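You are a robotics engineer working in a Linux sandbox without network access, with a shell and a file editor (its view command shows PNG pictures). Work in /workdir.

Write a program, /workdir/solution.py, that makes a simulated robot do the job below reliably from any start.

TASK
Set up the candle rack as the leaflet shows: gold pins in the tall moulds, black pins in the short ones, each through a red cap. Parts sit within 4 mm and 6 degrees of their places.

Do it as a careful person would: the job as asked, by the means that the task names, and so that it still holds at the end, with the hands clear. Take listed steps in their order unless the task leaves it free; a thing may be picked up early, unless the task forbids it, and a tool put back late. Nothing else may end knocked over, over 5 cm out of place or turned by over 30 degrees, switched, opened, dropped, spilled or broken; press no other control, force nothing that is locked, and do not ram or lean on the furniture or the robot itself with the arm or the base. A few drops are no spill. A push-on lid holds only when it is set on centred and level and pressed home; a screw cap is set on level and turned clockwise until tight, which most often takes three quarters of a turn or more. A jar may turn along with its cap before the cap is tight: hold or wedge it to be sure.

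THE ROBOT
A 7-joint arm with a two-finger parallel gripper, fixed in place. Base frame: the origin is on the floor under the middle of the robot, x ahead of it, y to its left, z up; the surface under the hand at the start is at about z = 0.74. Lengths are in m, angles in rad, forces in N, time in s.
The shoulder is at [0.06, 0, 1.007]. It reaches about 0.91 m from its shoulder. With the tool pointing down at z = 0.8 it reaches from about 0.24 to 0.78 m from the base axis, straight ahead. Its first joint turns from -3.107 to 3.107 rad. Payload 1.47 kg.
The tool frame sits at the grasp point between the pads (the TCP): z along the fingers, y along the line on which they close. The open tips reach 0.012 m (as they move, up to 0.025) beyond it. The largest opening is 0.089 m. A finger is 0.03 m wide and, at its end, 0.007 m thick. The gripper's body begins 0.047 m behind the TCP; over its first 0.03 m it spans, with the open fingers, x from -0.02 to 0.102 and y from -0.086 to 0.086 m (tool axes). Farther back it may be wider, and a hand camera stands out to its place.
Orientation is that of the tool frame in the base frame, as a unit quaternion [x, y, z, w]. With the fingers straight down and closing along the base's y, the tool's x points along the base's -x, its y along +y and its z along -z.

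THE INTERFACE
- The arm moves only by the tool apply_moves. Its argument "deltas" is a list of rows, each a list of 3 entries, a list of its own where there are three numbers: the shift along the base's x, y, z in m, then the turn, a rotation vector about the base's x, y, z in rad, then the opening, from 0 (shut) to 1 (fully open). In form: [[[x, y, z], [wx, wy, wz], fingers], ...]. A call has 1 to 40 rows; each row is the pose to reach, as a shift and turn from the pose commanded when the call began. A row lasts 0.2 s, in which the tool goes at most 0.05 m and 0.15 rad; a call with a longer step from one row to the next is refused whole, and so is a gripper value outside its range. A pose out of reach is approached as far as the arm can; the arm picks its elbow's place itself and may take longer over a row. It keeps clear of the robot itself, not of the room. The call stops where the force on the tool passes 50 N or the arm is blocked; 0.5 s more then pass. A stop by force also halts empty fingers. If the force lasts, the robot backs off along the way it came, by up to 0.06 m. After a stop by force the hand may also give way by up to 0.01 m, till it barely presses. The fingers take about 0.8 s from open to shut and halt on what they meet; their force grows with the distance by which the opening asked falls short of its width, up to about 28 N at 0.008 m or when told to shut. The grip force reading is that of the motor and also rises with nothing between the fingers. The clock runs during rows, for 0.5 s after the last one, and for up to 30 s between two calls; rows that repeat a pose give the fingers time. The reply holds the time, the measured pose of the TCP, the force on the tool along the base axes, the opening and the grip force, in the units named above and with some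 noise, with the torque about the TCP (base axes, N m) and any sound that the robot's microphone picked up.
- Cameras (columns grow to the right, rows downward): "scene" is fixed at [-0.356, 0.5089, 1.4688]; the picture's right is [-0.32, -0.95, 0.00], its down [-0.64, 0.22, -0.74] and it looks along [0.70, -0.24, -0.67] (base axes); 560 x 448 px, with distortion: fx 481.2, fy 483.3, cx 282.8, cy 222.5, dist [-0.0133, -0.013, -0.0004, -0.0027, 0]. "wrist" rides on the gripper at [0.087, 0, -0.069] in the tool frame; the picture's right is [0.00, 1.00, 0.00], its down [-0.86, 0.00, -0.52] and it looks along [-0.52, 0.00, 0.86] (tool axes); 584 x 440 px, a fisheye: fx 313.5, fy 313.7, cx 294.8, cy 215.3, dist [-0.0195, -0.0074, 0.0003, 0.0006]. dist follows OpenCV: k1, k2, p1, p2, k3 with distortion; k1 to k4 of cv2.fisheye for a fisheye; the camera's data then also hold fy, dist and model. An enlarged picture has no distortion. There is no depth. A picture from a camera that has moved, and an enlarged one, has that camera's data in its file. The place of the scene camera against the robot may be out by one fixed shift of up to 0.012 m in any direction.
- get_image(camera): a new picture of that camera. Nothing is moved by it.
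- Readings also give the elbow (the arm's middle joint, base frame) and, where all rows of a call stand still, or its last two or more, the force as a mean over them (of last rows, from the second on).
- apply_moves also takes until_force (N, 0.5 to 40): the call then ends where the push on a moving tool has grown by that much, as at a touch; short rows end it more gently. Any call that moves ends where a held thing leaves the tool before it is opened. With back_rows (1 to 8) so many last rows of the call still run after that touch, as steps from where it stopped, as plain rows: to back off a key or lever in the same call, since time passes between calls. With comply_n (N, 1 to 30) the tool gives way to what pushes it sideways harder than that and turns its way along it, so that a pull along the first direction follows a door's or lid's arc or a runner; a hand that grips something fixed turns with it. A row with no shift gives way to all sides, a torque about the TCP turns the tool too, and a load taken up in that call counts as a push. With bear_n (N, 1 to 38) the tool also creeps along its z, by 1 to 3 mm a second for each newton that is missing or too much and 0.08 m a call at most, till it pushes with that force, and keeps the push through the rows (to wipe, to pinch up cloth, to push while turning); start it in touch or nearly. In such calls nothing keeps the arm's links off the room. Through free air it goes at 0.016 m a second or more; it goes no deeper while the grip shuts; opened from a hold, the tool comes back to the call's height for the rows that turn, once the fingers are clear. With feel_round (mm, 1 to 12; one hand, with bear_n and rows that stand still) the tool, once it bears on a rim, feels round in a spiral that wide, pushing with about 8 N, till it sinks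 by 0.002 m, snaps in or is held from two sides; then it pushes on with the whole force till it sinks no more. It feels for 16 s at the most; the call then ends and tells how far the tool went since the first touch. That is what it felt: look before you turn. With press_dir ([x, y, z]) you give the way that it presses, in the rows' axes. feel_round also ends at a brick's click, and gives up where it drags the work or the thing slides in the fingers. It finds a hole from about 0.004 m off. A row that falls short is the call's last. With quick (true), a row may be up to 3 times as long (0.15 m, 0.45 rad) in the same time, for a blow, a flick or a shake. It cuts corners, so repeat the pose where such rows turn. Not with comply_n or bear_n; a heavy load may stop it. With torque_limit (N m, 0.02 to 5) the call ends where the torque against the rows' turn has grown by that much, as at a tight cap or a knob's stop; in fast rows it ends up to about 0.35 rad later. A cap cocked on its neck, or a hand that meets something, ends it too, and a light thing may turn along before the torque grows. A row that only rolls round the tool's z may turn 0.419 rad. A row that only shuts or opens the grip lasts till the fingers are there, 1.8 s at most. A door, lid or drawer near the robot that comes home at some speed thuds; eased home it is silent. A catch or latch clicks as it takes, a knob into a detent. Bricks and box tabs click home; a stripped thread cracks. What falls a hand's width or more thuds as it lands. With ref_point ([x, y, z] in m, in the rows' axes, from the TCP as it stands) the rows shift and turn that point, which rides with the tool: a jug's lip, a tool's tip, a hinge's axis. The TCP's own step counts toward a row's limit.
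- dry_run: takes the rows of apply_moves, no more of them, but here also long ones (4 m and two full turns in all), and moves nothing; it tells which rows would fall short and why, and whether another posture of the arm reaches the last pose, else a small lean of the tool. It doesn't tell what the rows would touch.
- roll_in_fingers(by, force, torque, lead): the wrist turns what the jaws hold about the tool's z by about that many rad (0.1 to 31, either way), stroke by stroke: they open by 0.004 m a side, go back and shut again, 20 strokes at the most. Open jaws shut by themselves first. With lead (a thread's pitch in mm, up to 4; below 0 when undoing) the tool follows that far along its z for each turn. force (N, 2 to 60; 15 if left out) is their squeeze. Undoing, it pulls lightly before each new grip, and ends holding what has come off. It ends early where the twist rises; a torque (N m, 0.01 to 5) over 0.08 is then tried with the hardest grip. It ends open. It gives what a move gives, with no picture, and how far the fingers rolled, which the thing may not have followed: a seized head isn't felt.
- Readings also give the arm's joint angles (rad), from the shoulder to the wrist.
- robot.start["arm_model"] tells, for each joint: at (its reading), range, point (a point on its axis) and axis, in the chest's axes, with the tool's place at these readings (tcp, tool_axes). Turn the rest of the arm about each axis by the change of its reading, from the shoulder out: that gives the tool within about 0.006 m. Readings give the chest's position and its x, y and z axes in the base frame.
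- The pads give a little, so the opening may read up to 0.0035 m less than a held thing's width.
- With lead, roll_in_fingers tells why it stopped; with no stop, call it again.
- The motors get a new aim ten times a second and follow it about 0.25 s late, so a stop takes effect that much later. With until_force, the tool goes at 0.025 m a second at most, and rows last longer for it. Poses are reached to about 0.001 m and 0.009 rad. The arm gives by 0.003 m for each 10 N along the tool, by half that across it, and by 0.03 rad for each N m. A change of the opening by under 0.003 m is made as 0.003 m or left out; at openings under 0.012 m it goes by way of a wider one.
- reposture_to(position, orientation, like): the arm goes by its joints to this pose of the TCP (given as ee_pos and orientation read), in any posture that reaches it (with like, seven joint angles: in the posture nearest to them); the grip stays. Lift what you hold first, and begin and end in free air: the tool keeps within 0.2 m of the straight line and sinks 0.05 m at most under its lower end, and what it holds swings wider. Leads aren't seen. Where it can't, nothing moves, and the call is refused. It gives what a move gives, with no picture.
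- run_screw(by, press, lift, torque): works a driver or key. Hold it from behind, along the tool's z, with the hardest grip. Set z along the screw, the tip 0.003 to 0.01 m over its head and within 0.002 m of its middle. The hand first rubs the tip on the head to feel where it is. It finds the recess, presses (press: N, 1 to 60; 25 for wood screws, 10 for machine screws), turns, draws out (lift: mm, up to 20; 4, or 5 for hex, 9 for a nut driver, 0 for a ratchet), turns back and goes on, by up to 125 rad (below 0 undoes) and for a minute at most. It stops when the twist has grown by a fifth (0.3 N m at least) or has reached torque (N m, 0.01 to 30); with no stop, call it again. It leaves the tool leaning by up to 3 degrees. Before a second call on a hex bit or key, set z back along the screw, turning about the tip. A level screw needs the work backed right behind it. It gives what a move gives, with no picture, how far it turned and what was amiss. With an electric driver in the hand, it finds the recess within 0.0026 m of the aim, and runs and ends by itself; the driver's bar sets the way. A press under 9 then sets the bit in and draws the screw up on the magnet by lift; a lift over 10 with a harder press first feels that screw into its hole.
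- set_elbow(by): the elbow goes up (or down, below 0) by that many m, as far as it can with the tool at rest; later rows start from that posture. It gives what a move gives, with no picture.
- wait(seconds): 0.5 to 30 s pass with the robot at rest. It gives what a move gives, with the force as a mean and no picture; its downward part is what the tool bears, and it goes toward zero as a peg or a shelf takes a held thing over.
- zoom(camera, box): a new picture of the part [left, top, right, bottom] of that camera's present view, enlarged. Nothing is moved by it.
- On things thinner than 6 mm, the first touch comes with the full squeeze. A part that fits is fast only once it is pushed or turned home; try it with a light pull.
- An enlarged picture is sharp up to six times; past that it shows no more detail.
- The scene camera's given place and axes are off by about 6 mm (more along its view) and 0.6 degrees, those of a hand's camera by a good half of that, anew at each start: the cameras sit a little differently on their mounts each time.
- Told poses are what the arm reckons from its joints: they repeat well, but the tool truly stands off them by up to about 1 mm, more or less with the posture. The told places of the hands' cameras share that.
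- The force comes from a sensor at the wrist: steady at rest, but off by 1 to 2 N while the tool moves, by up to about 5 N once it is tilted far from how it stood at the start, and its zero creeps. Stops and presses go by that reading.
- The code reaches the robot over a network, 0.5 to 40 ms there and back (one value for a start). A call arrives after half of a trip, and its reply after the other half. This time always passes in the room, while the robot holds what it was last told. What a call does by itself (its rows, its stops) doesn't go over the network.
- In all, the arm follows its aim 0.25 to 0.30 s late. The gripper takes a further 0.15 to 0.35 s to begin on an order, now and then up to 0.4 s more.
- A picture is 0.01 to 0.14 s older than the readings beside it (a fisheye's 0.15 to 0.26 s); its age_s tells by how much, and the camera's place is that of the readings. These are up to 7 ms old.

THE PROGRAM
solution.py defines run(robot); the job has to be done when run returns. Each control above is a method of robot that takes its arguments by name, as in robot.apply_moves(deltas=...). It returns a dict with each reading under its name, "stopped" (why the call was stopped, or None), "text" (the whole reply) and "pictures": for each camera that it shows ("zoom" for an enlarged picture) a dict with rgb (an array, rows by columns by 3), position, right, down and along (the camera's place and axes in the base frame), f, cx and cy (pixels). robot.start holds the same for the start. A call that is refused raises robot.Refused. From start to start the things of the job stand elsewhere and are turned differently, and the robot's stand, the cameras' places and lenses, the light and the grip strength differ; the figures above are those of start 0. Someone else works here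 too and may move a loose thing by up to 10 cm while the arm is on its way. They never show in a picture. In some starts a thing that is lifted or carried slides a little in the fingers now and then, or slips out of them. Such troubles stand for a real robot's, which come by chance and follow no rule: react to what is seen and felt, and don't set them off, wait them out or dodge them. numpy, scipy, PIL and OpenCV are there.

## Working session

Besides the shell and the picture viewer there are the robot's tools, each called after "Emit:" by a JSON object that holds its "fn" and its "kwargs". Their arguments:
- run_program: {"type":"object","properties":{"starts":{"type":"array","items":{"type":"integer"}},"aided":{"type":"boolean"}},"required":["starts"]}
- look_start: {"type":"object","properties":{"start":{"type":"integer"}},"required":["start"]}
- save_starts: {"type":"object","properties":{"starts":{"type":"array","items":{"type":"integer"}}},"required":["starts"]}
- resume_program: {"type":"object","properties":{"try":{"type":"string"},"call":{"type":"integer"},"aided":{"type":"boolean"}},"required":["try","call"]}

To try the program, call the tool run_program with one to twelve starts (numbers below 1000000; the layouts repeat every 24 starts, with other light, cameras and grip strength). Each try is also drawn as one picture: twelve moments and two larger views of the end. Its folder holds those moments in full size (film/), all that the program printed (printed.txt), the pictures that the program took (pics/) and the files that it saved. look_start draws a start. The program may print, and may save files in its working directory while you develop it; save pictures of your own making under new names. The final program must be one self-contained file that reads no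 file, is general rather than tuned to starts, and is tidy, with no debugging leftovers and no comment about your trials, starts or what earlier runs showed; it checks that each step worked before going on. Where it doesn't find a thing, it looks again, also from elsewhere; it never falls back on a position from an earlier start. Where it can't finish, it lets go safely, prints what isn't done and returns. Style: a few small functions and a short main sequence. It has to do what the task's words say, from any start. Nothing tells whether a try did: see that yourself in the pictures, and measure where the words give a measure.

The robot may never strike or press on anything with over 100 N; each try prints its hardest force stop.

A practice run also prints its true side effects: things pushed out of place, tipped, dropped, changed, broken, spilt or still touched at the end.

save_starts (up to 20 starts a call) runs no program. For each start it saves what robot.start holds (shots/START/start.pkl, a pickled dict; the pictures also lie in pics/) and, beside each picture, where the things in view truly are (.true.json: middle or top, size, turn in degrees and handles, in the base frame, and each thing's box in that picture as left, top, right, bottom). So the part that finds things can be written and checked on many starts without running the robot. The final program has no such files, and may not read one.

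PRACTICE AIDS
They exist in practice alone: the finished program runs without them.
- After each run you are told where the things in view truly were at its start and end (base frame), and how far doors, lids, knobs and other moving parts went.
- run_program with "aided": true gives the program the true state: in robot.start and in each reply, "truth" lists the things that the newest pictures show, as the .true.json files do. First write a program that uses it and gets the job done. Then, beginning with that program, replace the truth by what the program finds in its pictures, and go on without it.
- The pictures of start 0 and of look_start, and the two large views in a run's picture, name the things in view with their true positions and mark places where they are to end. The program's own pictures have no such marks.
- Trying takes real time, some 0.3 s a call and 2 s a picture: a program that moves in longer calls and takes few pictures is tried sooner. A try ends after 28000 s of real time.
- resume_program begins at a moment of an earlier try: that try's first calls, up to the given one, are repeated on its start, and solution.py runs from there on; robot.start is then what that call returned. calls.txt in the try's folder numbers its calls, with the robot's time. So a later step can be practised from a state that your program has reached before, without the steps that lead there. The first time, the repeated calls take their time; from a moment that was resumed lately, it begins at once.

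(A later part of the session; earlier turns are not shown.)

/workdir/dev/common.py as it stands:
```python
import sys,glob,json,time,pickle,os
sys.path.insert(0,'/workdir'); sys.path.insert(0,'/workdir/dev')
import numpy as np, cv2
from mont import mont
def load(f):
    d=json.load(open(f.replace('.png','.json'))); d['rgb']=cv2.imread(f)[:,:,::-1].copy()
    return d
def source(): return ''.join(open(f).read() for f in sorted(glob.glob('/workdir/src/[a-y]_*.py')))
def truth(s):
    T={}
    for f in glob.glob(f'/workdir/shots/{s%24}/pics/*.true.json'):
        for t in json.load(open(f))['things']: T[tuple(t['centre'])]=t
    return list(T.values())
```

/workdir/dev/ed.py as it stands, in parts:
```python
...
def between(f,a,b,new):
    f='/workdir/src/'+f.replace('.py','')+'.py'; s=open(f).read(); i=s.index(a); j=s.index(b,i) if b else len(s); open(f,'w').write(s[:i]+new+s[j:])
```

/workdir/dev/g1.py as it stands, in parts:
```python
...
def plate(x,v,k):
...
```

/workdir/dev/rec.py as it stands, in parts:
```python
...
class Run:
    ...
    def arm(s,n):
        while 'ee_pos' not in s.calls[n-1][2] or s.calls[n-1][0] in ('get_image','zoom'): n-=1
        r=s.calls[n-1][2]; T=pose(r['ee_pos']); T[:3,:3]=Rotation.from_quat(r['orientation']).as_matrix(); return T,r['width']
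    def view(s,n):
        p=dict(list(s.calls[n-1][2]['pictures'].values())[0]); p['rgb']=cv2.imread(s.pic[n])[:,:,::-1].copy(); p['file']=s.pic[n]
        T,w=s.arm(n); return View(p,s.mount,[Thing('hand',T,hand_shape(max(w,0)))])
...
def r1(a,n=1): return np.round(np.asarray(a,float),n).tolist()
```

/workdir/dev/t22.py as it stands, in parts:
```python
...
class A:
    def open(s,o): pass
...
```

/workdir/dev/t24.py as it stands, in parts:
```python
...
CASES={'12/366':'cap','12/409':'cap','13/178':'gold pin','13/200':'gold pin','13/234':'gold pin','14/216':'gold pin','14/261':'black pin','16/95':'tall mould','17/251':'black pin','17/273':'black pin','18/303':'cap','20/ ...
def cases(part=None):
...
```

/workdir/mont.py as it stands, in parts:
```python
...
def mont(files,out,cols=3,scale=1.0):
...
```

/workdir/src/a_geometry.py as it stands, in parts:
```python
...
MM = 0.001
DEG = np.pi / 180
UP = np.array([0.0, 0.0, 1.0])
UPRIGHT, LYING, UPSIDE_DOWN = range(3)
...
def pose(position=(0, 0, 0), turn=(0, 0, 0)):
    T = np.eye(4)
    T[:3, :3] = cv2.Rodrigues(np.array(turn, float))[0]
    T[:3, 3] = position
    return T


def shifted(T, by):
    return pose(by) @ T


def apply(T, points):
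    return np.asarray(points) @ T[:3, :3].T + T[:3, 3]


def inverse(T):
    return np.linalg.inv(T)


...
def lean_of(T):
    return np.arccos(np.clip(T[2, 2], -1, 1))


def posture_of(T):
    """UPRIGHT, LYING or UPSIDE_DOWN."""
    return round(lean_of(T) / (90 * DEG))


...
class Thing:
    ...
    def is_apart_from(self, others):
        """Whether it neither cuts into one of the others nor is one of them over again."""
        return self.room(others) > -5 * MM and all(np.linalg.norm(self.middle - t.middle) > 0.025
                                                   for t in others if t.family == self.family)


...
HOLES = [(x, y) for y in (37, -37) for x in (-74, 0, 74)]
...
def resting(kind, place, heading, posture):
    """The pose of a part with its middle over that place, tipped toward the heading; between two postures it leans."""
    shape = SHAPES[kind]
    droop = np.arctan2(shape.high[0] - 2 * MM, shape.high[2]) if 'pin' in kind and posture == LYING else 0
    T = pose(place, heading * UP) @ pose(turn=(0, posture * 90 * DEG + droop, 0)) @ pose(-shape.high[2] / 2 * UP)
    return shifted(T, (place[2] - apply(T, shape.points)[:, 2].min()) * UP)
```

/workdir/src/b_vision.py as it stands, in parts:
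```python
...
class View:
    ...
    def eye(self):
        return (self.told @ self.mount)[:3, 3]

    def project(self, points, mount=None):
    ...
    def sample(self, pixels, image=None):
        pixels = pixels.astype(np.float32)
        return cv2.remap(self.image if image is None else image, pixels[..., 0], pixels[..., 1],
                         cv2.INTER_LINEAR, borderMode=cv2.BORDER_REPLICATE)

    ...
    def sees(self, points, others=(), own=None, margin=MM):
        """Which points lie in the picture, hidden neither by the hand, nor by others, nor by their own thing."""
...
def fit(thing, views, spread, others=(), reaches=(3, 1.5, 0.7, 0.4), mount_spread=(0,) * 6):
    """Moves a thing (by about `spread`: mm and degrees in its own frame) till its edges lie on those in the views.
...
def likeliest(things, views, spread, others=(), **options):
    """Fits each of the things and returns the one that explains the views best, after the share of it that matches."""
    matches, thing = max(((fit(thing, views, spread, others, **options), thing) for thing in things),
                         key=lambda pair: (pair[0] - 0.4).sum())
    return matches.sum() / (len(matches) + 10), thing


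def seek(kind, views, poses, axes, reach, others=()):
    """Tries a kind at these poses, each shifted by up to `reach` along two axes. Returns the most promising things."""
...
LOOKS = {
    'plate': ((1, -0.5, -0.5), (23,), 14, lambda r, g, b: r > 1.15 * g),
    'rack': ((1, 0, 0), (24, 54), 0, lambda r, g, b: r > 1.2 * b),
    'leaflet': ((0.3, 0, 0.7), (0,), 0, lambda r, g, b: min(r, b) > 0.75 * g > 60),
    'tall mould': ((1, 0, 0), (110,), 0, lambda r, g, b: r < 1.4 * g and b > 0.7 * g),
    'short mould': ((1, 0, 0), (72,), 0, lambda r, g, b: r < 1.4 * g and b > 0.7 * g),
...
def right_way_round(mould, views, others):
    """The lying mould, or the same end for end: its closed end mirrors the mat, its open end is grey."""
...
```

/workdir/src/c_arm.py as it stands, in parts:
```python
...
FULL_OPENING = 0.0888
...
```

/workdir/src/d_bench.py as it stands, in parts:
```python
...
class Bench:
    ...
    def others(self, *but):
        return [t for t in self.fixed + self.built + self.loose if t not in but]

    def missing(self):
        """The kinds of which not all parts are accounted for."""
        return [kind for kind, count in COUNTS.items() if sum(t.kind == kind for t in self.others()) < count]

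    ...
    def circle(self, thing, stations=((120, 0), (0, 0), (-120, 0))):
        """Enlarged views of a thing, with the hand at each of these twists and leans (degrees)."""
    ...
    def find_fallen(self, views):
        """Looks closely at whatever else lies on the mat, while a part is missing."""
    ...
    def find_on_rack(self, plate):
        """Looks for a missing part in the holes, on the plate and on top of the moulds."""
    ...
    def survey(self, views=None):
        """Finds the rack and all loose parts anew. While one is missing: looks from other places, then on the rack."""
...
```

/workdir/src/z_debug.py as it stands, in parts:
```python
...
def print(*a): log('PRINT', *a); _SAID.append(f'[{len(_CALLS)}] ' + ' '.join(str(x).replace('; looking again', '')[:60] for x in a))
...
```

```bash
cd /workdir; cat src/e_job.py; cat dev/rackdrop.py dev/t24.py dev/samples.py
```

```text
# ---------------------------------------------------------------- choosing a hold

# For each kind, in mm: its width between the fingers, the room left beside it when they are open, how far the
# fingertips reach below its top, how far above its seat it may first meet something, and how far above that it is eyed.
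HANDLING = {
    'plate': (37, 10, 20, 17, 72),
    'tall mould': (44, 7, 32, 39, 15),
    'short mould': (44, 7, 28, 39, 15),
    'gold pin': (4, 13, 19, 106, 12),
    'black pin': (4, 13, 19, 68, 12),
    'cap': (52, 7, 10.5, 32, 45),
}
HANDLING = {kind: np.array(sizes) * MM for kind, sizes in HANDLING.items()}
# Where along its length a lying part may be held.
ALONG = {'mould': (0.6, 0.8, 0.4, 0.2), 'pin': (0.42, 0.55, 0.25, 0.75), 'cap': (0.5, 1.2)}
# Leans of the hand (degrees) at which a part is taken: to be seated, to be turned up, and only to be moved.
SEAT_LEANS, TURN_LEANS, MOVE_LEANS = (0, 8, 15), (48, 55, 60, 40, -30), (0, 15, -15, 24, 32, -30, 40, 48, -45, 58)


def finger_points(kind, posture):
    """Poses of a resting part, each with a point that the lowest corner of the fingers may go to."""
    height, bite = SHAPES[kind].high[2], HANDLING[kind][2]
    if posture != LYING:
        for depth in (bite, 7.5 * MM) if kind == 'plate' else (bite,):
            yield resting(kind, np.zeros(3), 0, posture), (height - depth) * UP
        return
    for level, share, heading in itertools.product((0.25, 0.65), ALONG[kind.split()[-1]], (np.pi, 0)):
        T = resting(kind, np.zeros(3), heading, LYING)
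        yield T, np.maximum(apply(T, share * height * UP) * [1, 1, level], [-1, -1, 2.5 * MM])


def grips(kind, posture, leans):
    """Ways to hold a part that rests like that, each as the part's pose in the tool frame."""
    width = HANDLING[kind][0]
    for lean, (T, corner) in itertools.product(np.array(leans) * DEG, finger_points(kind, posture)):
        sine = np.sin(lean)
        edge = corner + 0.015 * abs(sine) * (1 - abs(sine)) * UP
        grip = inverse(pose(edge, (0, -lean, 0)) @ FINGERS_DOWN @ pose((0.015 * sine, 0, -fingertip(width)))) @ T
        if kind == 'plate' or hand_shape(width + 6 * MM).distance(apply(grip, SHAPES[kind].points)).min() > 2 * MM:
            yield grip


def spins(kind, T):
    """The poses, turned about its own axis, that are all the same to a part."""
    angles = (0, 180) if kind == 'plate' else (0, 20, 160, 180, 200, 340) if is_aslant(T) else range(0, 360, 15)
    return [T @ pose(turn=angle * DEG * UP) for angle in angles]


def best_pose(bench, part, poses, grip, gap, lift=0.03):
    """Of these poses of the part, the one that leaves the open hand most room. None if there is no room at any."""
    width = HANDLING[part.kind][0]
    skin = np.vstack([hand_shape(width + 2 * gap).skin(), hand_shape(width).skin()])
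    best, most = None, -1
    for place in sorted(poses, key=lambda place: abs(twist_of(place @ inverse(grip)))):
        T = place @ inverse(grip)
        penalty = 3 * MM * abs(twist_of(T))
        if (most < 0.015 - penalty and comfortable(T) and reachable(shifted(T, lift * UP))
                and (apply(T, skin)[:, 2] + 0.1 * skin[:, 2]).min() > bench.table + 3 * MM):
            room = clearance([T], skin, [t for t in bench.others(part) if t.kind == 'rack' or apart(t.T, place) > 0.01])
            if room > 2 * MM and min(room, 0.015) - penalty > most:
                best, most = place, min(room, 0.015) - penalty
    return best


def free_pose(bench, part, grip, posture):
    """A pose in which the part can be put down with that grip, and taken up again better. None if there is none."""
    kind, gap = part.kind, HANDLING[part.kind][1]
    if kind == 'plate':
        return best_pose(bench, part, spins(kind, bench.fixed[0].T), grip, gap)
    for place in bench.free_spots(part):
        headings = bearing(place) + np.arange(120, 241, 30) * DEG if posture == LYING else [0]
        poses = [resting(kind, place, heading, posture) for heading in headings]
        T = best_pose(bench, part, [T for rest in poses for T in spins(kind, rest)], grip, gap)
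        if T is not None and Thing(kind, T).room(bench.others(part)) > 0.015:
            again = next(grips(kind, posture, TURN_LEANS if posture else SEAT_LEANS))
            if best_pose(bench, part, spins(kind, T), again, gap) is not None:
                return T
    return None


def plan(bench, part, seat=None):
    """Chooses how to take the part: to its seat if it can go there, else turned toward upright, else to a better place.

    Returns the grip, the room beside the open fingers, the part's pose for that grip, and its goal (None for the seat).
    Returns None if the hand has no room at the part.
    """
    kind, posture = part.kind, posture_of(part.T)
    _, room, _, entry, above = HANDLING[kind]
    aims = [(posture - 1, TURN_LEANS)] if posture else [(None, SEAT_LEANS)] if seat is not None else []
    for aim, leans in aims + [(posture, MOVE_LEANS)]:
        ways = grips(kind, posture, leans[:1] if kind == 'plate' else leans)
        for gap, grip in itertools.product((room, room / 2.5), ways):
            T = best_pose(bench, part, spins(kind, part.T), grip, gap, 0.05)
            if T is None:
                continue
            if aim is None:
                if best_pose(bench, part, spins(kind, seat), grip, room, entry + above) is not None:
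                    return grip, gap, T, None
            elif (goal := free_pose(bench, part, grip, aim)) is not None:
                return grip, gap, T, goal
    return None


def plan_roll(bench, part):
    """A pose with the shut fingertips on top of the part, and the stroke that rolls it toward more room."""
    others, skin = bench.others(part), apply(part.T, part.shape.skin(3 * MM))
    top = skin[skin[:, 2] > part.top - 2 * MM].mean(0)

    def promise(way):
        rooms = [Thing(part.kind, shifted(part.T, d * way)).room(others) for d in (0.015, 0.03, 0.045, 0.06)]
        return np.mean(rooms) - 0.1 * abs(radius_of(top + 0.04 * way) - 0.5)

    way = max((unit(T[:3, 1] * [1, 1, 0]) for T in spins(part.kind, part.T)), key=promise)
    for lean, side in itertools.product((0, 20, 35, -20, -35), (way, -way)):
        T = pose(top, np.arctan2(side[1], side[0]) * UP) @ pose(turn=(0, -lean * DEG, 0)) @ FINGERS_DOWN
        normal = -T[:3, 2]
        T = shifted(T, part.shape.high[0] * (normal - UP) + fingertip(0) * normal)
        stroke = 0.016 * np.cross(np.cross(UP, way), normal + UP)
        if comfortable(T) and clearance([T, shifted(T, stroke)], hand_shape(0).skin(), others) > MM:
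            return T, stroke
    raise Trouble(f'the hand has no room at the {part.kind}')


# ---------------------------------------------------------------- picking and placing

# Shifts from the measured seat at which a part is tried in turn.
SEARCH = np.array([(0, 0), (1, 0), (-1, 0), (0, 1), (0, 0), (0, -1), (2, 0), (-2, 0)]) * MM


def sunk(part, T):
    """How far the fingers reach below the part's top with the tool at T."""
    tip = fingertip(HANDLING[part.kind][0])
    return part.top - apply(T, [(0.015, 0, tip), (-0.015, 0, tip)])[:, 2].min()


def eye_part(bench, part, may_flip=False):
    """Measures a loose part from just above. Returns whether it is the way up that it was taken to be."""
    views, others, posture = [bench.arm.look(part)], bench.others(part), posture_of(part.T)
    spread, turns = (3, 3, 0.5, 0, 0, 0), [0]
    if part.kind == 'plate':
        spread = (3, 3, 0.5, 0.3, 0.3, 1)
    elif is_aslant(part.T):
        spread, turns = (0.5, 3, 3, 3, 1, 0), range(-12, 13, 4)
    poses = [pose(part.middle, turn * DEG * UP) @ pose(-part.middle) @ part.T for turn in turns]
    guesses = [Thing(part.kind, part.T), *seek(part.kind, views, poses, np.eye(3)[:2], 0.012, others)[:3]]
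    if may_flip and not is_aslant(part.T) and part.family in ('mould', 'cap'):
        guesses += [guess.turned_over() for guess in guesses]
    share, found = likeliest(guesses, views, spread, others)
    if share < 0.42:
        raise Trouble(f'the {part.kind} is not where it was')
    part.T = found.T
    return posture_of(part.T) == posture


def hover(bench, part, seat, height):
    """Brings the open hand over the part, with the TCP at least that high. Returns the grip and the goal planned."""
    hold = plan(bench, part, seat)
    if hold is None:
        raise Trouble(f'the hand has no room at the {part.kind}')
    grip, gap, part.T, goal = hold
    T = part.T @ inverse(grip)
    bench.arm.opening = HANDLING[part.kind][0] + 2 * gap
    bench.travel(shifted(T, max(sunk(part, T) + 0.02, bench.table + height - T[2, 3]) * UP))
    return grip, goal


def pick(bench, part, seat=None):
    """Looks at the part and takes it. Returns where to put it down first, or None if it can go to its seat."""
    arm, width = bench.arm, HANDLING[part.kind][0]
    hover(bench, part, seat, 0.185)
    bench.notice(arm.look())
    for may_flip in (True, True, False):
        grip, goal = hover(bench, part, seat, 0)
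        if eye_part(bench, part, may_flip):
            break
    T = part.T @ inverse(grip)
    arm.bring(shifted(T, (sunk(part, T) + 4 * MM) * UP), tolerance=0.8 * MM)
    if arm.lower(arm.T[2, 3] - T[2, 3], 4):
        if arm.T[2, 3] - T[2, 3] > 4 * MM:
            raise Trouble(f'a finger met something at the {part.kind}')
        arm.rise(2.5 * MM)
    arm.shut(width - 12 * MM)  # empty fingers that shut all the way would reach down to the table
    if not max(width - 4.5 * MM, MM) < arm.width < width + 3 * MM:
        raise Trouble(f'the fingers did not get the {part.kind}')
    arm.held, arm.grip, arm.opening = part, inverse(arm.T) @ part.T, 0.0
    arm.grip[1, 3] = 0
    bench.loose.remove(part)
    return goal


def measure_grip(arm, view):
    """Finds how the part really lies in the fingers: it may have slid or swung."""
    part, axes = arm.held, arm.T[:3, [0, 2]].T
    spread = np.array([2, 1, 2, 0.5, 1.5, part.kind == 'plate'])
    share, found = likeliest(seek(part.kind, [view], [part.T], axes, 0.015), [view], spread)
    unslid = fit(part, [view], spread * [1, 1, 0, 1, 1, 1]).mean()
    if max(share, unslid) < 0.45:
        pads, views = arm.T @ pose((0, 0, 0.01)), [view, arm.look()]
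        swung = [pads @ pose(turn=(0, a * DEG, 0)) @ inverse(pads) @ part.T for a in range(-24, 25, 3)]
        share, found = likeliest(seek(part.kind, views, swung, axes, 0.02), views, spread)
    if max(share, unslid) < 0.38:
        raise Trouble(f'the {part.kind} is not seen in the fingers')
    if share > unslid + 0.05 or np.linalg.norm(found.middle - part.middle) > 3 * MM and share > unslid - 0.05:
        part.T = found.T
    arm.grip = inverse(arm.T) @ part.T


def let_go(arm, T):
    """Leaves the held part at that pose and draws the hand clear of it."""
    part = arm.held
    arm.open(arm.width + 1.6 * HANDLING[part.kind][1])
    part.T = T
    arm.rise(sunk(part, arm.T) + 0.035)


def set_down(bench, goal):
    """Puts the held part on the table at that pose."""
    arm, part = bench.arm, bench.arm.held
    bench.travel(shifted(goal, 0.02 * UP) @ inverse(arm.grip))
    arm.lower(0.033, 3)
    let_go(arm, goal)
    bench.loose.append(part)


def make_room(bench, part):
    """Moves away a loose part that hems this one in, or else rolls this one a little way with the fingertips."""
    arm = bench.arm
    for neighbour in sorted(bench.loose, key=lambda t: part.room([t])):
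        if neighbour is not part and part.room([neighbour]) < 0.03 and plan(bench, neighbour):
            return set_down(bench, pick(bench, neighbour))
    arm.shut()
    bench.travel(shifted(plan_roll(bench, part)[0], 0.04 * UP))
    eye_part(bench, part)
    T, stroke = plan_roll(bench, part)
    bench.travel(shifted(T, 0.01 * UP))
    if arm.lower(0.017, 2):
        pressed = shifted(arm.T, -3 * MM * UP)
        arm.follow([pressed, *sweep(pressed, shifted(pressed, stroke), 4 * MM)])
        part.T = shifted(part.T, stroke * [0.4, 0.4, 0])
    arm.rise(0.045)
    eye_part(bench, part)


def eye_seat(bench, base):
    """From above the seat, measures the held part and the thing that is to take it."""
    arm, part = bench.arm, bench.arm.held
    views = [arm.look()]
    if part.kind != 'plate':
        views.append(arm.look(part) if base.kind == 'plate' else arm.look(part, base))
    measure_grip(arm, views[-1])
    seen, whole = Thing(base.kind, base.T), base.kind in ('rack', 'plate')
    if fit(seen, views, (2, 2, 0.5, 0, 0, 0.7 * whole), bench.others(base) + [part]).mean() < 0.35:
        raise Trouble(f'the {base.kind} is not where it was')
    if whole:
        bench.shift_rack(seen.T @ inverse(base.T))
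    base.T = seen.T


def insert(bench, base, seat_on):
    """Lowers the held part into its seat, which lies at `seat_on` in the frame of `base`, and lets go."""
    arm, part = bench.arm, bench.arm.held
    _, gap, _, entry, above = HANDLING[part.kind]
    seat = best_pose(bench, part, spins(part.kind, base.T @ seat_on), arm.grip, gap, entry + above)
    if seat is None:
        raise Trouble(f'the hand has no room to seat the {part.kind}')
    seat_on, lookout = inverse(base.T) @ seat, pose((0.045 * (part.kind == 'plate'), 0, entry + above))
    bench.travel(seat @ lookout @ inverse(arm.grip))
    for attempt, aside in enumerate(SEARCH):
        if attempt % 4 == 0:
            if attempt:
                arm.bring(base.T @ seat_on @ lookout @ inverse(arm.grip), tolerance=3 * MM)
            eye_seat(bench, base)
        seat = base.T @ seat_on @ pose((*aside, 0))
        arm.bring(shifted(seat, (entry + 2.5 * MM) * UP) @ inverse(arm.grip), arm.grip[:3, 3])
        arm.lower(part.T[2, 3] - seat[2, 3] + 4 * MM, 5 if part.kind == 'plate' else 3)
        if part.T[2, 3] - seat[2, 3] < 3.5 * MM:
            return let_go(arm, base.T @ seat_on)
        arm.rise(max(0, seat[2, 3] + entry + 2.5 * MM - part.T[2, 3]))
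    raise Trouble(f'the {part.kind} does not go in')


def is_seated(bench, part, views, least):
    """Whether the views show the part where it is meant to be."""
    seen = Thing(part.kind, part.T)
    share = fit(seen, views, (1.5, 1.5, 1.5, 0, 0, 0.5 * (part.kind == 'plate')), bench.others()).mean()
    return share > least and np.linalg.norm(seen.middle - part.middle) < 3.5 * MM


def clear_hand(bench):
    """Puts down what the hand holds, or else frees the fingers, and draws back."""
    arm, part = bench.arm, bench.arm.held
    for posture in range(3) if part else ():
        if (goal := free_pose(bench, part, arm.grip, posture)) is not None:
            return set_down(bench, goal)
    if part:
        arm.lower(arm.T[2, 3] - bench.table, 3)
    arm.open(arm.width + 0.012)
    arm.rise(0.05)


def advance(bench, kind, base, seat_on):
    """Does the next thing that brings a part of that kind nearer to its seat. Returns the part once it sits there."""
    parts, seat = [t for t in bench.loose if t.kind == kind], base.T @ seat_on
    if not parts:
        raise Trouble(f'no {kind} is to be seen')
    parts.sort(key=lambda t: (t.bottom < bench.table + 0.018, posture_of(t.T) + radius_of(t.middle)))
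    part = next((t for t in parts if plan(bench, t, seat)), None)
    if part is None:
        return make_room(bench, parts[0])
    goal = pick(bench, part, seat)
    if goal is not None:
        return set_down(bench, goal)
    insert(bench, base, seat_on)
    if not is_seated(bench, part, [bench.arm.look(part)], 0.35):
        raise Trouble(f'the {kind} is not in its seat')
    return part


def recover(bench, kind, base, seat_on):
    """Frees the hand and looks at everything anew. Returns the part if it has gone into its seat after all."""
    clear_hand(bench)
    part = Thing(kind, base.T @ seat_on)
    if apart(bench.arm.T, part.T) < 0.07 and is_seated(bench, part, bench.circle(part), 0.5):
        return part
    return bench.survey()


def install(bench, kind, base, seat_on):
    """Puts one part of that kind into its seat, which lies at `seat_on` in the frame of `base`."""
    step, mishaps = advance, 0
    for _ in range(40):
        try:
            part = step(bench, kind, base, seat_on)
            if part:
                bench.built.append(part)
                return part
            if all(t.kind != kind for t in bench.loose):
                break
            step = advance
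        except Trouble as trouble:
            print(trouble)
            step, mishaps = recover, mishaps + 1
            if mishaps > 8:
                break
    raise Trouble(f'a {kind} could not be put in')


def assemble(bench):
    """The leaflet's steps: the plate, tall moulds behind and short ones in front, their pins, their caps."""
    rack = bench.built[0]
    plate = install(bench, 'plate', rack, pose(54 * MM * UP))
    holes = inverse(plate.T) @ facing(plate.T, yaw_of(rack.T))
    moulds = [install(bench, 'tall mould' if y > 0 else 'short mould', plate, holes @ pose(np.array([x, y, -30]) * MM))
              for x, y in HOLES]
    for mould in moulds:
        install(bench, 'gold pin' if mould.kind == 'tall mould' else 'black pin', mould, pose(4 * MM * UP))
    for mould in moulds:
        install(bench, 'cap', mould, pose((mould.shape.high[2] - 9 * MM) * UP))


def give_up(bench, trouble):
    """Tells what is not done, and lets go safely."""
    left = {kind: count - sum(t.kind == kind for t in bench.built) for kind, count in COUNTS.items()}
    print(f'Stopped: {trouble}.')
    print('Not in place:', ', '.join(f'{n} x {kind}' for kind, n in left.items() if n) or 'nothing')
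    for _ in range(3):
        with contextlib.suppress(Trouble):
            return clear_hand(bench)


def run(robot):
    bench = Bench(Arm(robot))
    try:
        bench.arm.unfold()
        views = bench.calibrate()
        bench.find_rack(views)
        bench.survey(views)
        assemble(bench)
        bench.arm.rise(0.1)
    except Trouble as trouble:
        give_up(bench, trouble)

# practice only: let parts go over the rack, to see how they land
_RNG, _DROPS, _SAMPLES = [], [], []
def _rng(arm):
    if not _RNG: _RNG.append(np.random.default_rng(int(abs(arm.robot.start['ee_pos'][0] * 1e4) + abs(arm.robot.start['pictures']['scene']['f'] * 100)) + SEED))
    return _RNG[0]
def drop_over_rack(bench, base, seat_on):
    arm, part = bench.arm, bench.arm.held; rng = _rng(arm)
    _, gap, _, entry, above = HANDLING[part.kind]
    seat = best_pose(bench, part, spins(part.kind, base.T @ seat_on), arm.grip, gap, entry + above)
    if seat is None: seat = base.T @ seat_on
    way = arm.route(seat @ pose((0, 0, entry + above)) @ inverse(arm.grip), bench.others(), bench.table + 0.15)
    loc = [apply(inverse(bench.built[0].T), (T @ arm.grip)[:3, 3]) for T in way]
    over = [k for k, p in enumerate(loc) if abs(p[0]) < .13 and abs(p[1]) < .075]
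    far = [k for k in over if np.linalg.norm(way[k][:2, 3] - way[-1][:2, 3]) > .004] or over
    k = int(rng.choice(far)); first = max(0, k - 30)
    if first: arm.follow(way[:first])
    rows = [[(T[:3, 3] - arm.T[:3, 3]).tolist(), turn_of(T @ inverse(arm.T)).tolist(), (arm.width + 0.012) / FULL_OPENING if n >= k else 0.0] for n, T in list(enumerate(way + way[-1:] * 3))[first:k + 3]]
    log('DROP', part.kind, 'row', k, 'of', len(way), _r(loc[k] / MM, 0))
    arm.held, arm.opening = None, arm.width + 0.012
    arm.call('apply_moves', deltas=rows)
    raise Trouble(f'dropped {part.kind}')
# flat phase of the rack search on the saved samples
from samples import *
import samples as SM, rec
G=rec.__dict__
CASES={'12/366':'cap','12/409':'cap','13/178':'gold pin','13/200':'gold pin','13/234':'gold pin','14/216':'gold pin','14/261':'black pin','16/95':'tall mould','17/251':'black pin','17/273':'black pin','18/303':'cap','20/100':'tall mould','20/122':'short mould','21/209':'gold pin','21/253':'black pin','23/75':'tall mould','23/123':'short mould','15/309':'cap','17/228':'black pin','22/245':'gold pin'}
def cases(part=None):
    prev={}
    for k,s in enumerate(x for x in samples('030')):
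        run=s['name'].split('/')[0]; old=prev.setdefault(run,[])
        mine=[t for t in s['new'] if all(np.linalg.norm(np.array(t['centre'])-o['centre'])>.01 for o in old)]
        if s['name'] in CASES and (part is None or list(CASES).index(s['name'])%2==part):
            b=Bench.__new__(Bench); b.table=s['table']
            for g in s['known']: setattr(b,g,list(s['known'][g]))
            for o in old:
                if o.get('tilt',0)<25: T=Thing(NAME[o['name']],pose(o['centre'])); T.T=shifted(T.T,-T.shape.high[2]/2*UP); b.loose.append(T)
            b.missing=lambda k=CASES[s['name']]:[k]
            b.arm=type('A',(),{'open':lambda *a:0})()
            yield s,b,[t for t in mine if NAME[t['name']]==CASES[s['name']] and t['centre'][2]>.77]
        old+=mine
class Stop(Exception): pass
if __name__=='__main__':
    V=eval(sys.argv[2]) if len(sys.argv)>2 else (0,2,4)
    for s,b,tr in cases(int(sys.argv[1])):
        views=[s['R'].view(s['ns'][k]) for k in V]; b.circle=lambda *a:views; P=inverse(b.built[0].T); t0=time.time()
        def lk(things,views,spread,others,**o):
            res=[(fit(t,views,spread,others,**o),t) for t in things]; res.sort(key=lambda p:-(p[0]-.4).sum())
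            ok=lambda t:any(np.linalg.norm(t.middle-x['centre'])<.006 for x in tr)
            good=[r for r in res if ok(r[1])][:1]; bad=[r for r in res if not ok(r[1])][:1]
            f=lambda r:'q%.2f m%d %s t%d%s'%(r[0].sum()/(len(r[0])+10),(r[0]-.4).sum(),[int(v) for v in apply(P,r[1].middle)/MM],lean_of(r[1].T)/DEG,'' if r[1].is_apart_from(others) else ' cut')
            print(s['name'],CASES[s['name']],'tilt',[x.get('tilt',0) for x in tr],'n',len(things),'| true',*map(f,good),'| other',*map(f,bad),'%ds'%(time.time()-t0),flush=True); raise Stop
        G['likeliest']=lk
        try: b.find_on_rack(b.built[1])
        except Stop: pass
from rec import *
NAME={'tall candle mould':'tall mould','short candle mould':'short mould','long wick pin':'gold pin','short wick pin':'black pin','centring cap':'cap'}
def samples(run):
    for d in sorted(glob.glob(f'/workdir/runs/{run}_start*')):
        R=Run(os.path.basename(d)); S=pickle.load(open(d+'/states.pkl','rb'))
        for key,s in S.items():
            if isinstance(key,tuple):
                ns=[n for n in R.pic if key[1]<n<=s['last']]
                known={g:[Thing(k,T) for k,T in s[g]] for g in('fixed','built','loose')}
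                tr={}
                for n in ns:
                    for t in R.calls[n-1][2].get('truth') or []:
                        if t.get('name') in NAME: tr[tuple(np.round(t['centre'],3))]=t
                allk=sum(known.values(),[])
                new=[t for t in tr.values() if all(k.kind!=NAME[t['name']] or np.linalg.norm(k.middle-t['centre'])>.005 for k in allk)]
                yield dict(name=os.path.basename(d)[9:]+'/%d'%key[1],R=R,ns=ns,known=known,new=new,table=s['table'],kind=s['kind'])
if __name__=='__main__':
    ims=[]
    for s in samples(sys.argv[1]):
        P=inverse(s['known']['built'][0].T)
        on=[(NAME[t['name']],r1(apply(P,t['centre'])/MM,0)) for t in s['new']]
        on=[o for o in on if o[1][2]>26]
        print(s['name'],s['kind'],on)
        if on:
            im=cv2.resize(s['R'].view(s['ns'][2]).picture['rgb'][:,:,::-1].copy(),(300,300),interpolation=cv2.INTER_AREA); cv2.putText(im,s['name'],(4,16),0,.55,(0,255,255),2); ims.append(im)
    mont(ims,'/workdir/m.png',6,1)
```

```bash
cd /workdir/dev; cat rec.py ed.py; cat > t25.py <<'E'
# in-hole guesses with a tight fit, and their colour
from t24 import *
import t24
def col(t,views,others):
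    skin=apply(t.T,t.shape.skin(4*MM)); px=[]
    for v in views:
        s=v.sees(skin,others,t)
        if s.any(): px.append(v.sample(v.project(skin[s])[None])[0])
    return np.median(np.concatenate(px),0) if px else np.zeros(3)
for s,b,tr in cases():
    if CASES[s['name']]=='cap': continue
    views=[s['R'].view(s['ns'][k]) for k in (0,2,4)]; plate=b.built[1]; others=b.others(); kind=CASES[s['name']]
    out=[]
    for x,y in HOLES:
        t=Thing(kind,plate.T@pose(np.array([x,y,-26 if 'pin' in kind else -30])*MM))
        if not t.is_apart_from(others): continue
        m=fit(t,views,(1,1,1,0,0,0),others,reaches=(2,1,.7))
        ok=any(np.linalg.norm(t.middle-x['centre'])<.008 for x in s['new'])
        c=col(t,views,others)
        out.append('%s q%.2f n%d %s %s'%('TRUE' if ok else '',m.sum()/(len(m)+10),len(m),c.astype(int),LOOKS[kind][3](*c)))
    print(s['name'],kind,'|'.join(out),flush=True)
E
OMP_NUM_THREADS=1 python3 t25.py
```

```text
from common import *
exec(source())
class Run:
    def __init__(s,name,mount=None):
        s.dir='/workdir/runs/'+name
        s.st,s.calls=pickle.load(open(s.dir+'/calls.pkl','rb'))
        files=[f for f in sorted(glob.glob(s.dir+'/pics/*.png'),key=lambda f:int(os.path.basename(f).split('_')[0])) if '/000_' not in f]
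        k=0; s.pic={}
        for i,(n,kw,r) in enumerate(s.calls):
            if r.get('pictures'): s.pic[i+1]=files[k]; k+=1
        if mount is None:
            if os.path.exists(s.dir+'/mount.npy'): mount=np.load(s.dir+'/mount.npy')
            else:
                c=pickle.load(open('/workdir/dev/cal.pkl','rb'))[int(name.split('start')[1])]; mount=c[0] if isinstance(c,tuple) else c
        s.mount=mount
    def arm(s,n):
        while 'ee_pos' not in s.calls[n-1][2] or s.calls[n-1][0] in ('get_image','zoom'): n-=1
        r=s.calls[n-1][2]; T=pose(r['ee_pos']); T[:3,:3]=Rotation.from_quat(r['orientation']).as_matrix(); return T,r['width']
    def view(s,n):
        p=dict(list(s.calls[n-1][2]['pictures'].values())[0]); p['rgb']=cv2.imread(s.pic[n])[:,:,::-1].copy(); p['file']=s.pic[n]
        T,w=s.arm(n); return View(p,s.mount,[Thing('hand',T,hand_shape(max(w,0)))])
    def views(s,a,b): return [s.view(n) for n in s.pic if a<=n<=b]
def overlay(things,v,others=(),label='',crop=None):
    im=v.picture['rgb'][:,:,::-1].copy(); z=1
    if crop:
        c=v.project(apply(things[0].T,things[0].shape.high[2]/2*UP)); z=3; o=np.clip(c-crop,0,np.array(im.shape[1::-1])-2*crop).astype(int)
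        im=cv2.resize(im[o[1]:o[1]+2*crop,o[0]:o[0]+2*crop],None,fx=z,fy=z,interpolation=cv2.INTER_CUBIC)
    else: o=np.zeros(2)
    for thing in things:
        P,Tn=visible_edges(thing,v,others)
        if len(P)>2:
            W=apply(thing.T,P); uv=v.project(W); px,n,ok=v.edges_near(W,Tn@thing.T[:3,:3].T,0.5*MM); r=abs(((uv-px)*n).sum(1))
            for p,g in zip((uv-o+.5)*z-.5,ok&(r<1)): cv2.circle(im,(int(p[0]*16),int(p[1]*16)),18,(0,255,0) if g else (255,0,255),-1,cv2.LINE_AA,4)
    cv2.putText(im,label,(4,16),0,0.55,(0,255,255),1,cv2.LINE_AA); return im
def r1(a,n=1): return np.round(np.asarray(a,float),n).tolist()
def sub(f,a,b):
    f='/workdir/src/'+f.replace('.py','')+'.py'; s=open(f).read(); assert s.count(a)==1,(f,s.count(a),a); open(f,'w').write(s.replace(a,b))
def between(f,a,b,new):
    f='/workdir/src/'+f.replace('.py','')+'.py'; s=open(f).read(); i=s.index(a); j=s.index(b,i) if b else len(s); open(f,'w').write(s[:i]+new+s[j:])
13/178 gold pin  q0.05 n96 [87 72 54] False| q0.25 n114 [129 122 117] False| q0.18 n104 [98 93 87] False| q0.27 n171 [113 111 106] False|TRUE q0.36 n189 [93 66 24] True| q0.11 n170 [126 127 122] False
13/200 gold pin  q0.08 n96 [95 78 56] False| q0.34 n112 [79 67 57] False| q0.17 n104 [102  96  90] False| q0.15 n171 [113 106 101] False| q0.13 n168 [131 139 134] False
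13/234 gold pin  q0.08 n96 [91 75 55] False|TRUE q0.51 n112 [93 67 28] True| q0.12 n100 [93 84 76] False| q0.19 n171 [109 102  98] False| q0.23 n170 [130 132 127] False
14/216 gold pin  q0.23 n94 [121  87  32] True| q0.10 n167 [76 78 71] False| q0.08 n160 [82 77 69] False| q0.07 n165 [84 99 92] False
14/261 black pin  q0.00 n1 [47 43 36] True| q0.18 n107 [75 71 64] True| q0.06 n98 [87 82 74] True|TRUE q0.45 n107 [20 17 15] True
16/95 tall mould  q0.14 n431 [154 140 105] True| q0.17 n420 [170 149 148] True| q0.17 n425 [156 154 145] True| q0.14 n427 [148 132  96] True
17/228 black pin  q0.25 n104 [161 155 146] False| q0.15 n98 [119 112 101] True| q0.41 n105 [32 29 26] True
17/251 black pin  q0.32 n104 [152 145 137] False| q0.18 n100 [113 106  97] True| q0.42 n108 [23 21 19] True
17/273 black pin  q0.27 n95 [187 180 170] False| q0.15 n97 [119 112 101] True| q0.53 n105 [25 23 21] True
20/100 tall mould  q0.20 n424 [143 110  79] True| q0.15 n424 [143 112  83] True| q0.17 n420 [168 156 141] True| q0.16 n418 [153 128  91] True
20/122 short mould  q0.17 n379 [144 109  78] True| q0.25 n382 [142 132 122] True| q0.23 n383 [185 181 166] True| q0.19 n385 [154 126  88] False
21/209 gold pin  q0.28 n88 [70 59 45] False|TRUE q0.53 n92 [78 60 25] True| q0.16 n168 [99 97 95] False| q0.19 n152 [97 98 92] False| q0.16 n166 [104 128 122] False
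21/253 black pin  q0.00 n1 [74 70 65] True| q0.30 n106 [111 107 100] True| q0.21 n92 [106 100  92] True| q0.34 n106 [102  98  95] True
22/245 gold pin  q0.13 n94 [80 69 53] False| q0.24 n166 [ 95 103 103] False| q0.19 n156 [ 99 108 107] False| q0.15 n166 [105 129 131] False
23/75 tall mould  q0.15 n420 [179 157 141] True| q0.15 n418 [189 172 146] True| q0.16 n434 [172 139 107] True| q0.24 n420 [186 160 120] True| q0.19 n435 [173 166 125] True
23/123 short mould  q0.16 n380 [226 214 198] True| q0.16 n388 [195 157 121] True| q0.22 n386 [165 133  98] True| q0.19 n388 [192 159 116] True| q0.29 n387 [181 154 113] True
```

```bash
cd /workdir/dev; cat > t26.py <<'E'
from t24 import *
ims=[]
for s,b,tr in cases():
    P=inverse(b.built[0].T)
    print(s['name'],CASES[s['name']],[(r1(apply(P,t['centre'])/MM,0),t.get('tilt',0)) for t in tr])
    im=cv2.resize(s['R'].view(s['ns'][2]).picture['rgb'][:,:,::-1].copy(),(380,380),interpolation=cv2.INTER_AREA); cv2.putText(im,s['name']+CASES[s['name']],(4,16),0,.55,(0,255,255),2); ims.append(im)
mont(ims,'/workdir/m.png',5,1)
E
OMP_NUM_THREADS=1 python3 t26.py; nproc
```

```text
12/366 cap [([-85.0, -36.0, 99.0], 25)]
12/409 cap [([-10.0, 30.0, 144.0], 25)]
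13/178 gold pin [([-2.0, -38.0, 94.0], 0)]
13/200 gold pin [([50.0, -1.0, 129.0], 0)]
13/234 gold pin [([-2.0, 37.0, 94.0], 0)]
14/216 gold pin [([90.0, 37.0, 200.0], 0)]
14/261 black pin [([73.0, -39.0, 75.0], 0)]
15/309 cap []
16/95 tall mould [([-40.0, -34.0, 86.0], 90)]
17/228 black pin []
17/251 black pin [([37.0, -51.0, 111.0], 0)]
17/273 black pin [([117.0, 42.0, 111.0], 0)]
18/303 cap [([-65.0, 28.0, 137.0], 25)]
20/100 tall mould [([23.0, -55.0, 86.0], 90)]
20/122 short mould []
21/209 gold pin [([75.0, 37.0, 94.0], 0)]
21/253 black pin [([-26.0, -5.0, 110.0], 0)]
22/245 gold pin [([171.0, 24.0, 64.0], 0)]
23/75 tall mould [([22.0, 16.0, 85.0], 90)]
23/123 short mould []
2
```

View /workdir/m.png

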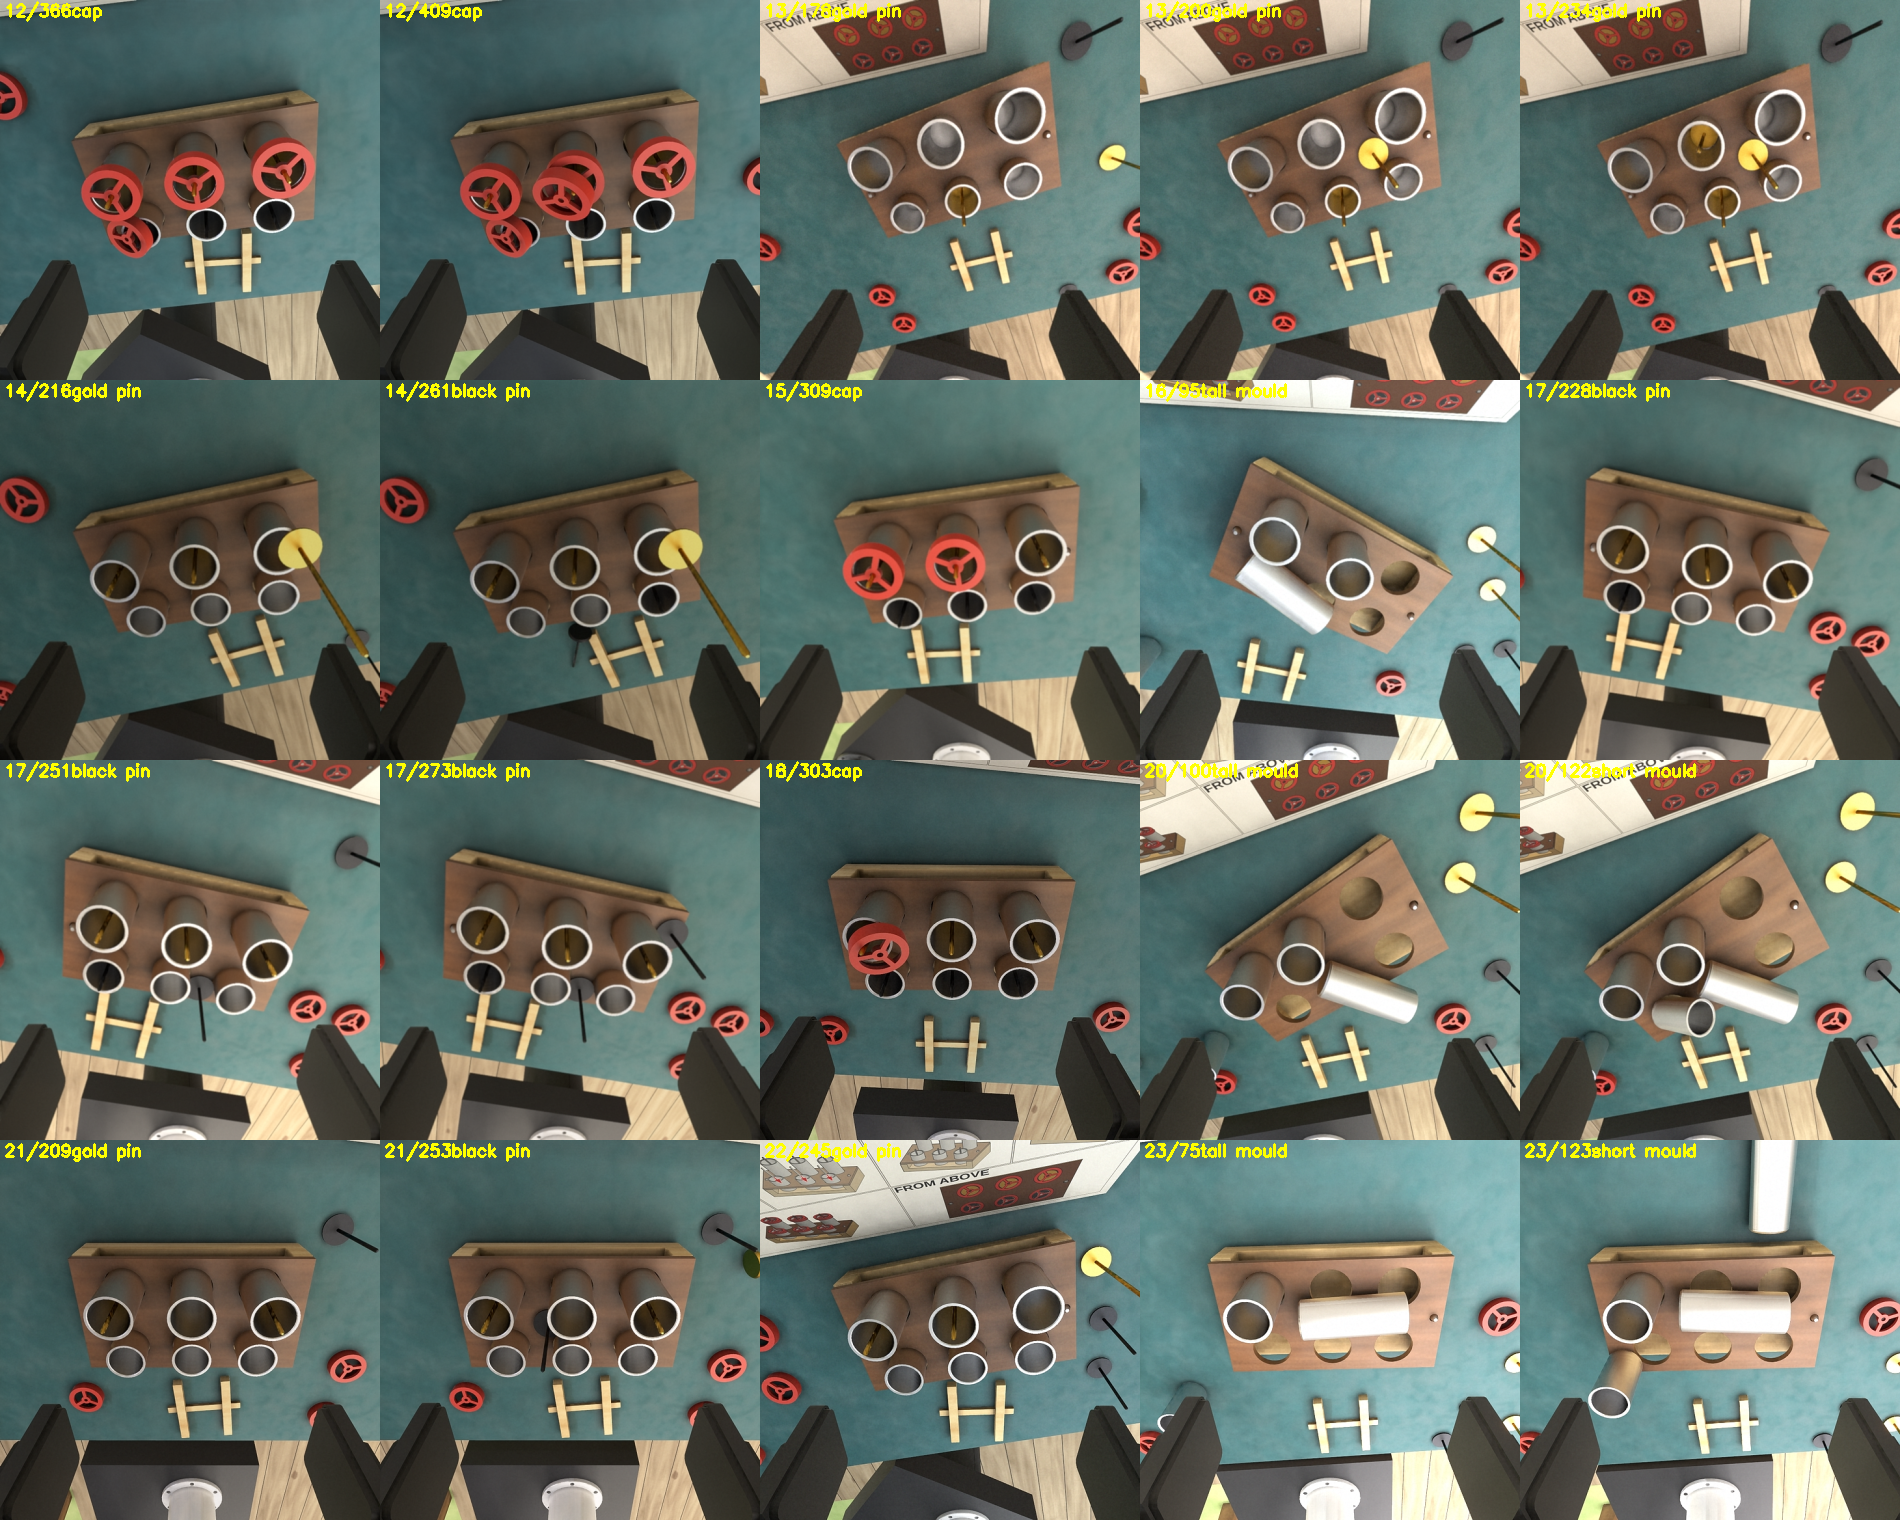

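```bash
cd /workdir/dev; python3 - <<'E'
from ed import *
between('d_bench','    def identify(self','    def find_fallen(self','''    def recognise(self, guesses, views, least):
        """Takes note of the guess that explains the views best, if it does so well. Returns whether it did."""
        others = self.others()
        guesses = [guess for guess in guesses if guess.is_apart_from(others)]
        if not guesses:
            return False
        share, part = likeliest(guesses, views, (3, 3, 3, 3, 3, 0), others, reaches=(6, 4, 3, 1.5, 1, 0.7))
        if share < least or not part.is_apart_from(others):
            return False
        lying_mould = part.family == 'mould' and posture_of(part.T) == LYING
        self.loose.append(right_way_round(part, views, others) if lying_mould else part)
        return True

    def identify(self, places, views, least):
        """Finds which of the missing parts rests near one of the places, and how: flat, or leaning on something."""
        headings, guesses = np.arange(0, 360, 10) * DEG, []
        flat = [(0, UPRIGHT), (0, UPSIDE_DOWN), *itertools.product(headings, [LYING])]
        leaning = list(itertools.product(headings, np.arange(10, 130, 10) / 90))
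        for rests, enough in (flat, 0.55), (leaning, least):
            for kind, place in itertools.product(set(self.missing()) - {'plate'}, places):
                poses = [resting(kind, place, *rest) for rest in rests]
                guesses += seek(kind, views, poses, np.eye(3)[:2], 0.045, self.others())
            if self.recognise(guesses, views, enough):
                return

''')
between('d_bench','    def find_on_rack(self','    def survey(self','''    def find_on_rack(self, plate):
        """Looks for a missing part in the holes, then on the plate and on top of the moulds."""
        self.arm.open(FULL_OPENING)
        views = self.circle(Thing('plate', shifted(plate.T, 0.05 * UP)))
        holes = [plate.T @ pose((x * MM, y * MM, 0)) for x, y in HOLES]
        sunken = [Thing(kind, shifted(T, -28 * MM * UP)) for kind in self.missing() for T in holes]
        if not self.recognise(sunken, views, 0.47):
            rims = [apply(t.T, (t.shape.high[2] - 6 * MM) * UP) for t in self.built if t.family == 'mould']
            self.identify([apply(T, 9 * MM * UP) for T in holes] + rims, views, 0.47)

''')
E
cat > t27.py <<'E'
# whole rack search on the saved samples
from t24 import *
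import rec
G=rec.__dict__; LK=G['likeliest']
names=sys.argv[2].split(',') if len(sys.argv)>2 else None
for s,b,tr in cases(int(sys.argv[1]) if sys.argv[1] in '01' else None):
    if names and s['name'] not in names: continue
    views=[s['R'].view(s['ns'][k]) for k in (0,2,4)]; b.circle=lambda *a:views; P=inverse(b.built[0].T); t0=time.time(); out=[]
    def lk(things,*a,**o):
        q,t=LK(things,*a,**o); out.append('n%d q%.2f %s t%d'%(len(things),q,[int(v) for v in apply(P,t.middle)/MM],lean_of(t.T)/DEG)); return q,t
    G['likeliest']=lk; n=len(b.loose)
    b.find_on_rack(b.built[1])
    print(s['name'],CASES[s['name']],[(r1(apply(P,t['centre'])/MM,0),t.get('tilt',0)) for t in tr],'FOUND' if len(b.loose)>n else 'none',' | '.join(out),'%ds'%(time.time()-t0),flush=True)
E
export OMP_NUM_THREADS=1; (timeout 3000 python3 t27.py 0 > /tmp/a0.txt 2>&1 &  timeout 3000 python3 t27.py 1 > /tmp/a1.txt 2>&1; wait); cat /tmp/a0.txt /tmp/a1.txt
```

```text
Still running in the background as job /tmp/bash_jobs.1000/eb6519bcbf52 (pid 8847).
```

```bash
cat /tmp/a0.txt /tmp/a1.txt
```

```text
12/366 cap [([-85.0, -36.0, 99.0], 25)] none n6 q0.23 [0, -37, 32] t0 | n96 q0.41 [36, -63, 92] t92 | n172 q0.43 [73, -35, 88] t0 244s
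13/178 gold pin [([-2.0, -38.0, 94.0], 0)] FOUND n6 q0.62 [-1, -38, 87] t0 0s
13/234 gold pin [([-2.0, 37.0, 94.0], 0)] FOUND n5 q0.68 [0, 36, 90] t0 0s
14/261 black pin [([73.0, -39.0, 75.0], 0)] FOUND n4 q0.50 [74, -38, 71] t1 0s
17/228 black pin [] FOUND n3 q0.56 [-74, -38, 71] t0 0s
17/251 black pin [([37.0, -51.0, 111.0], 0)] FOUND n3 q0.55 [-73, -38, 71] t0 0s
18/303 cap [([-65.0, 28.0, 137.0], 25)] none n6 q0.00 [74, -37, 32] t0 | n96 q0.43 [-55, -67, 91] t89 | n192 q0.46 [3, 66, 151] t56 249s
20/122 short mould [] FOUND n4 q0.28 [-72, -38, 59] t1 | n64 q0.63 [33, -70, 85] t90 30s
21/253 black pin [([-26.0, -5.0, 110.0], 0)] FOUND n4 q0.40 [74, -38, 73] t1 | n96 q0.78 [-25, -5, 110] t0 37s
23/123 short mould [] FOUND n5 q0.28 [75, -38, 62] t1 | n56 q0.82 [-110, -57, 99] t0 27s
12/409 cap [([-10.0, 30.0, 144.0], 25)] FOUND n6 q0.36 [73, -36, 32] t0 | n96 q0.43 [32, -63, 91] t92 | n178 q0.49 [69, 82, 83] t105 245s
13/200 gold pin [([50.0, -1.0, 129.0], 0)] FOUND n5 q0.34 [0, 36, 91] t0 | n96 q0.64 [51, 0, 130] t0 40s
14/216 gold pin [([90.0, 37.0, 200.0], 0)] FOUND n4 q0.28 [75, 36, 92] t1 | n96 q0.74 [90, 37, 200] t0 44s
15/309 cap [] none n6 q0.30 [0, -37, 32] t0 | n96 q0.45 [-87, 27, 91] t89 | n176 q0.45 [73, -36, 64] t177 241s
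16/95 tall mould [([-40.0, -34.0, 86.0], 90)] FOUND n4 q0.20 [0, -35, 82] t0 | n64 q0.74 [-39, -33, 84] t89 35s
17/273 black pin [([117.0, 42.0, 111.0], 0)] FOUND n3 q0.56 [-73, -38, 71] t0 0s
20/100 tall mould [([23.0, -55.0, 86.0], 90)] FOUND n4 q0.21 [73, -37, 81] t1 | n64 q0.64 [23, -55, 83] t88 36s
21/209 gold pin [([75.0, 37.0, 94.0], 0)] FOUND n5 q0.61 [74, 37, 92] t1 0s
22/245 gold pin [([171.0, 24.0, 64.0], 0)] none n4 q0.29 [70, 36, 90] t0 | n96 q0.34 [109, 70, 70] t94 | n192 q0.41 [61, 6, 89] t80 216s
23/75 tall mould [([22.0, 16.0, 85.0], 90)] FOUND n5 q0.23 [1, -37, 80] t0 | n56 q0.69 [22, 14, 84] t90 30s
```

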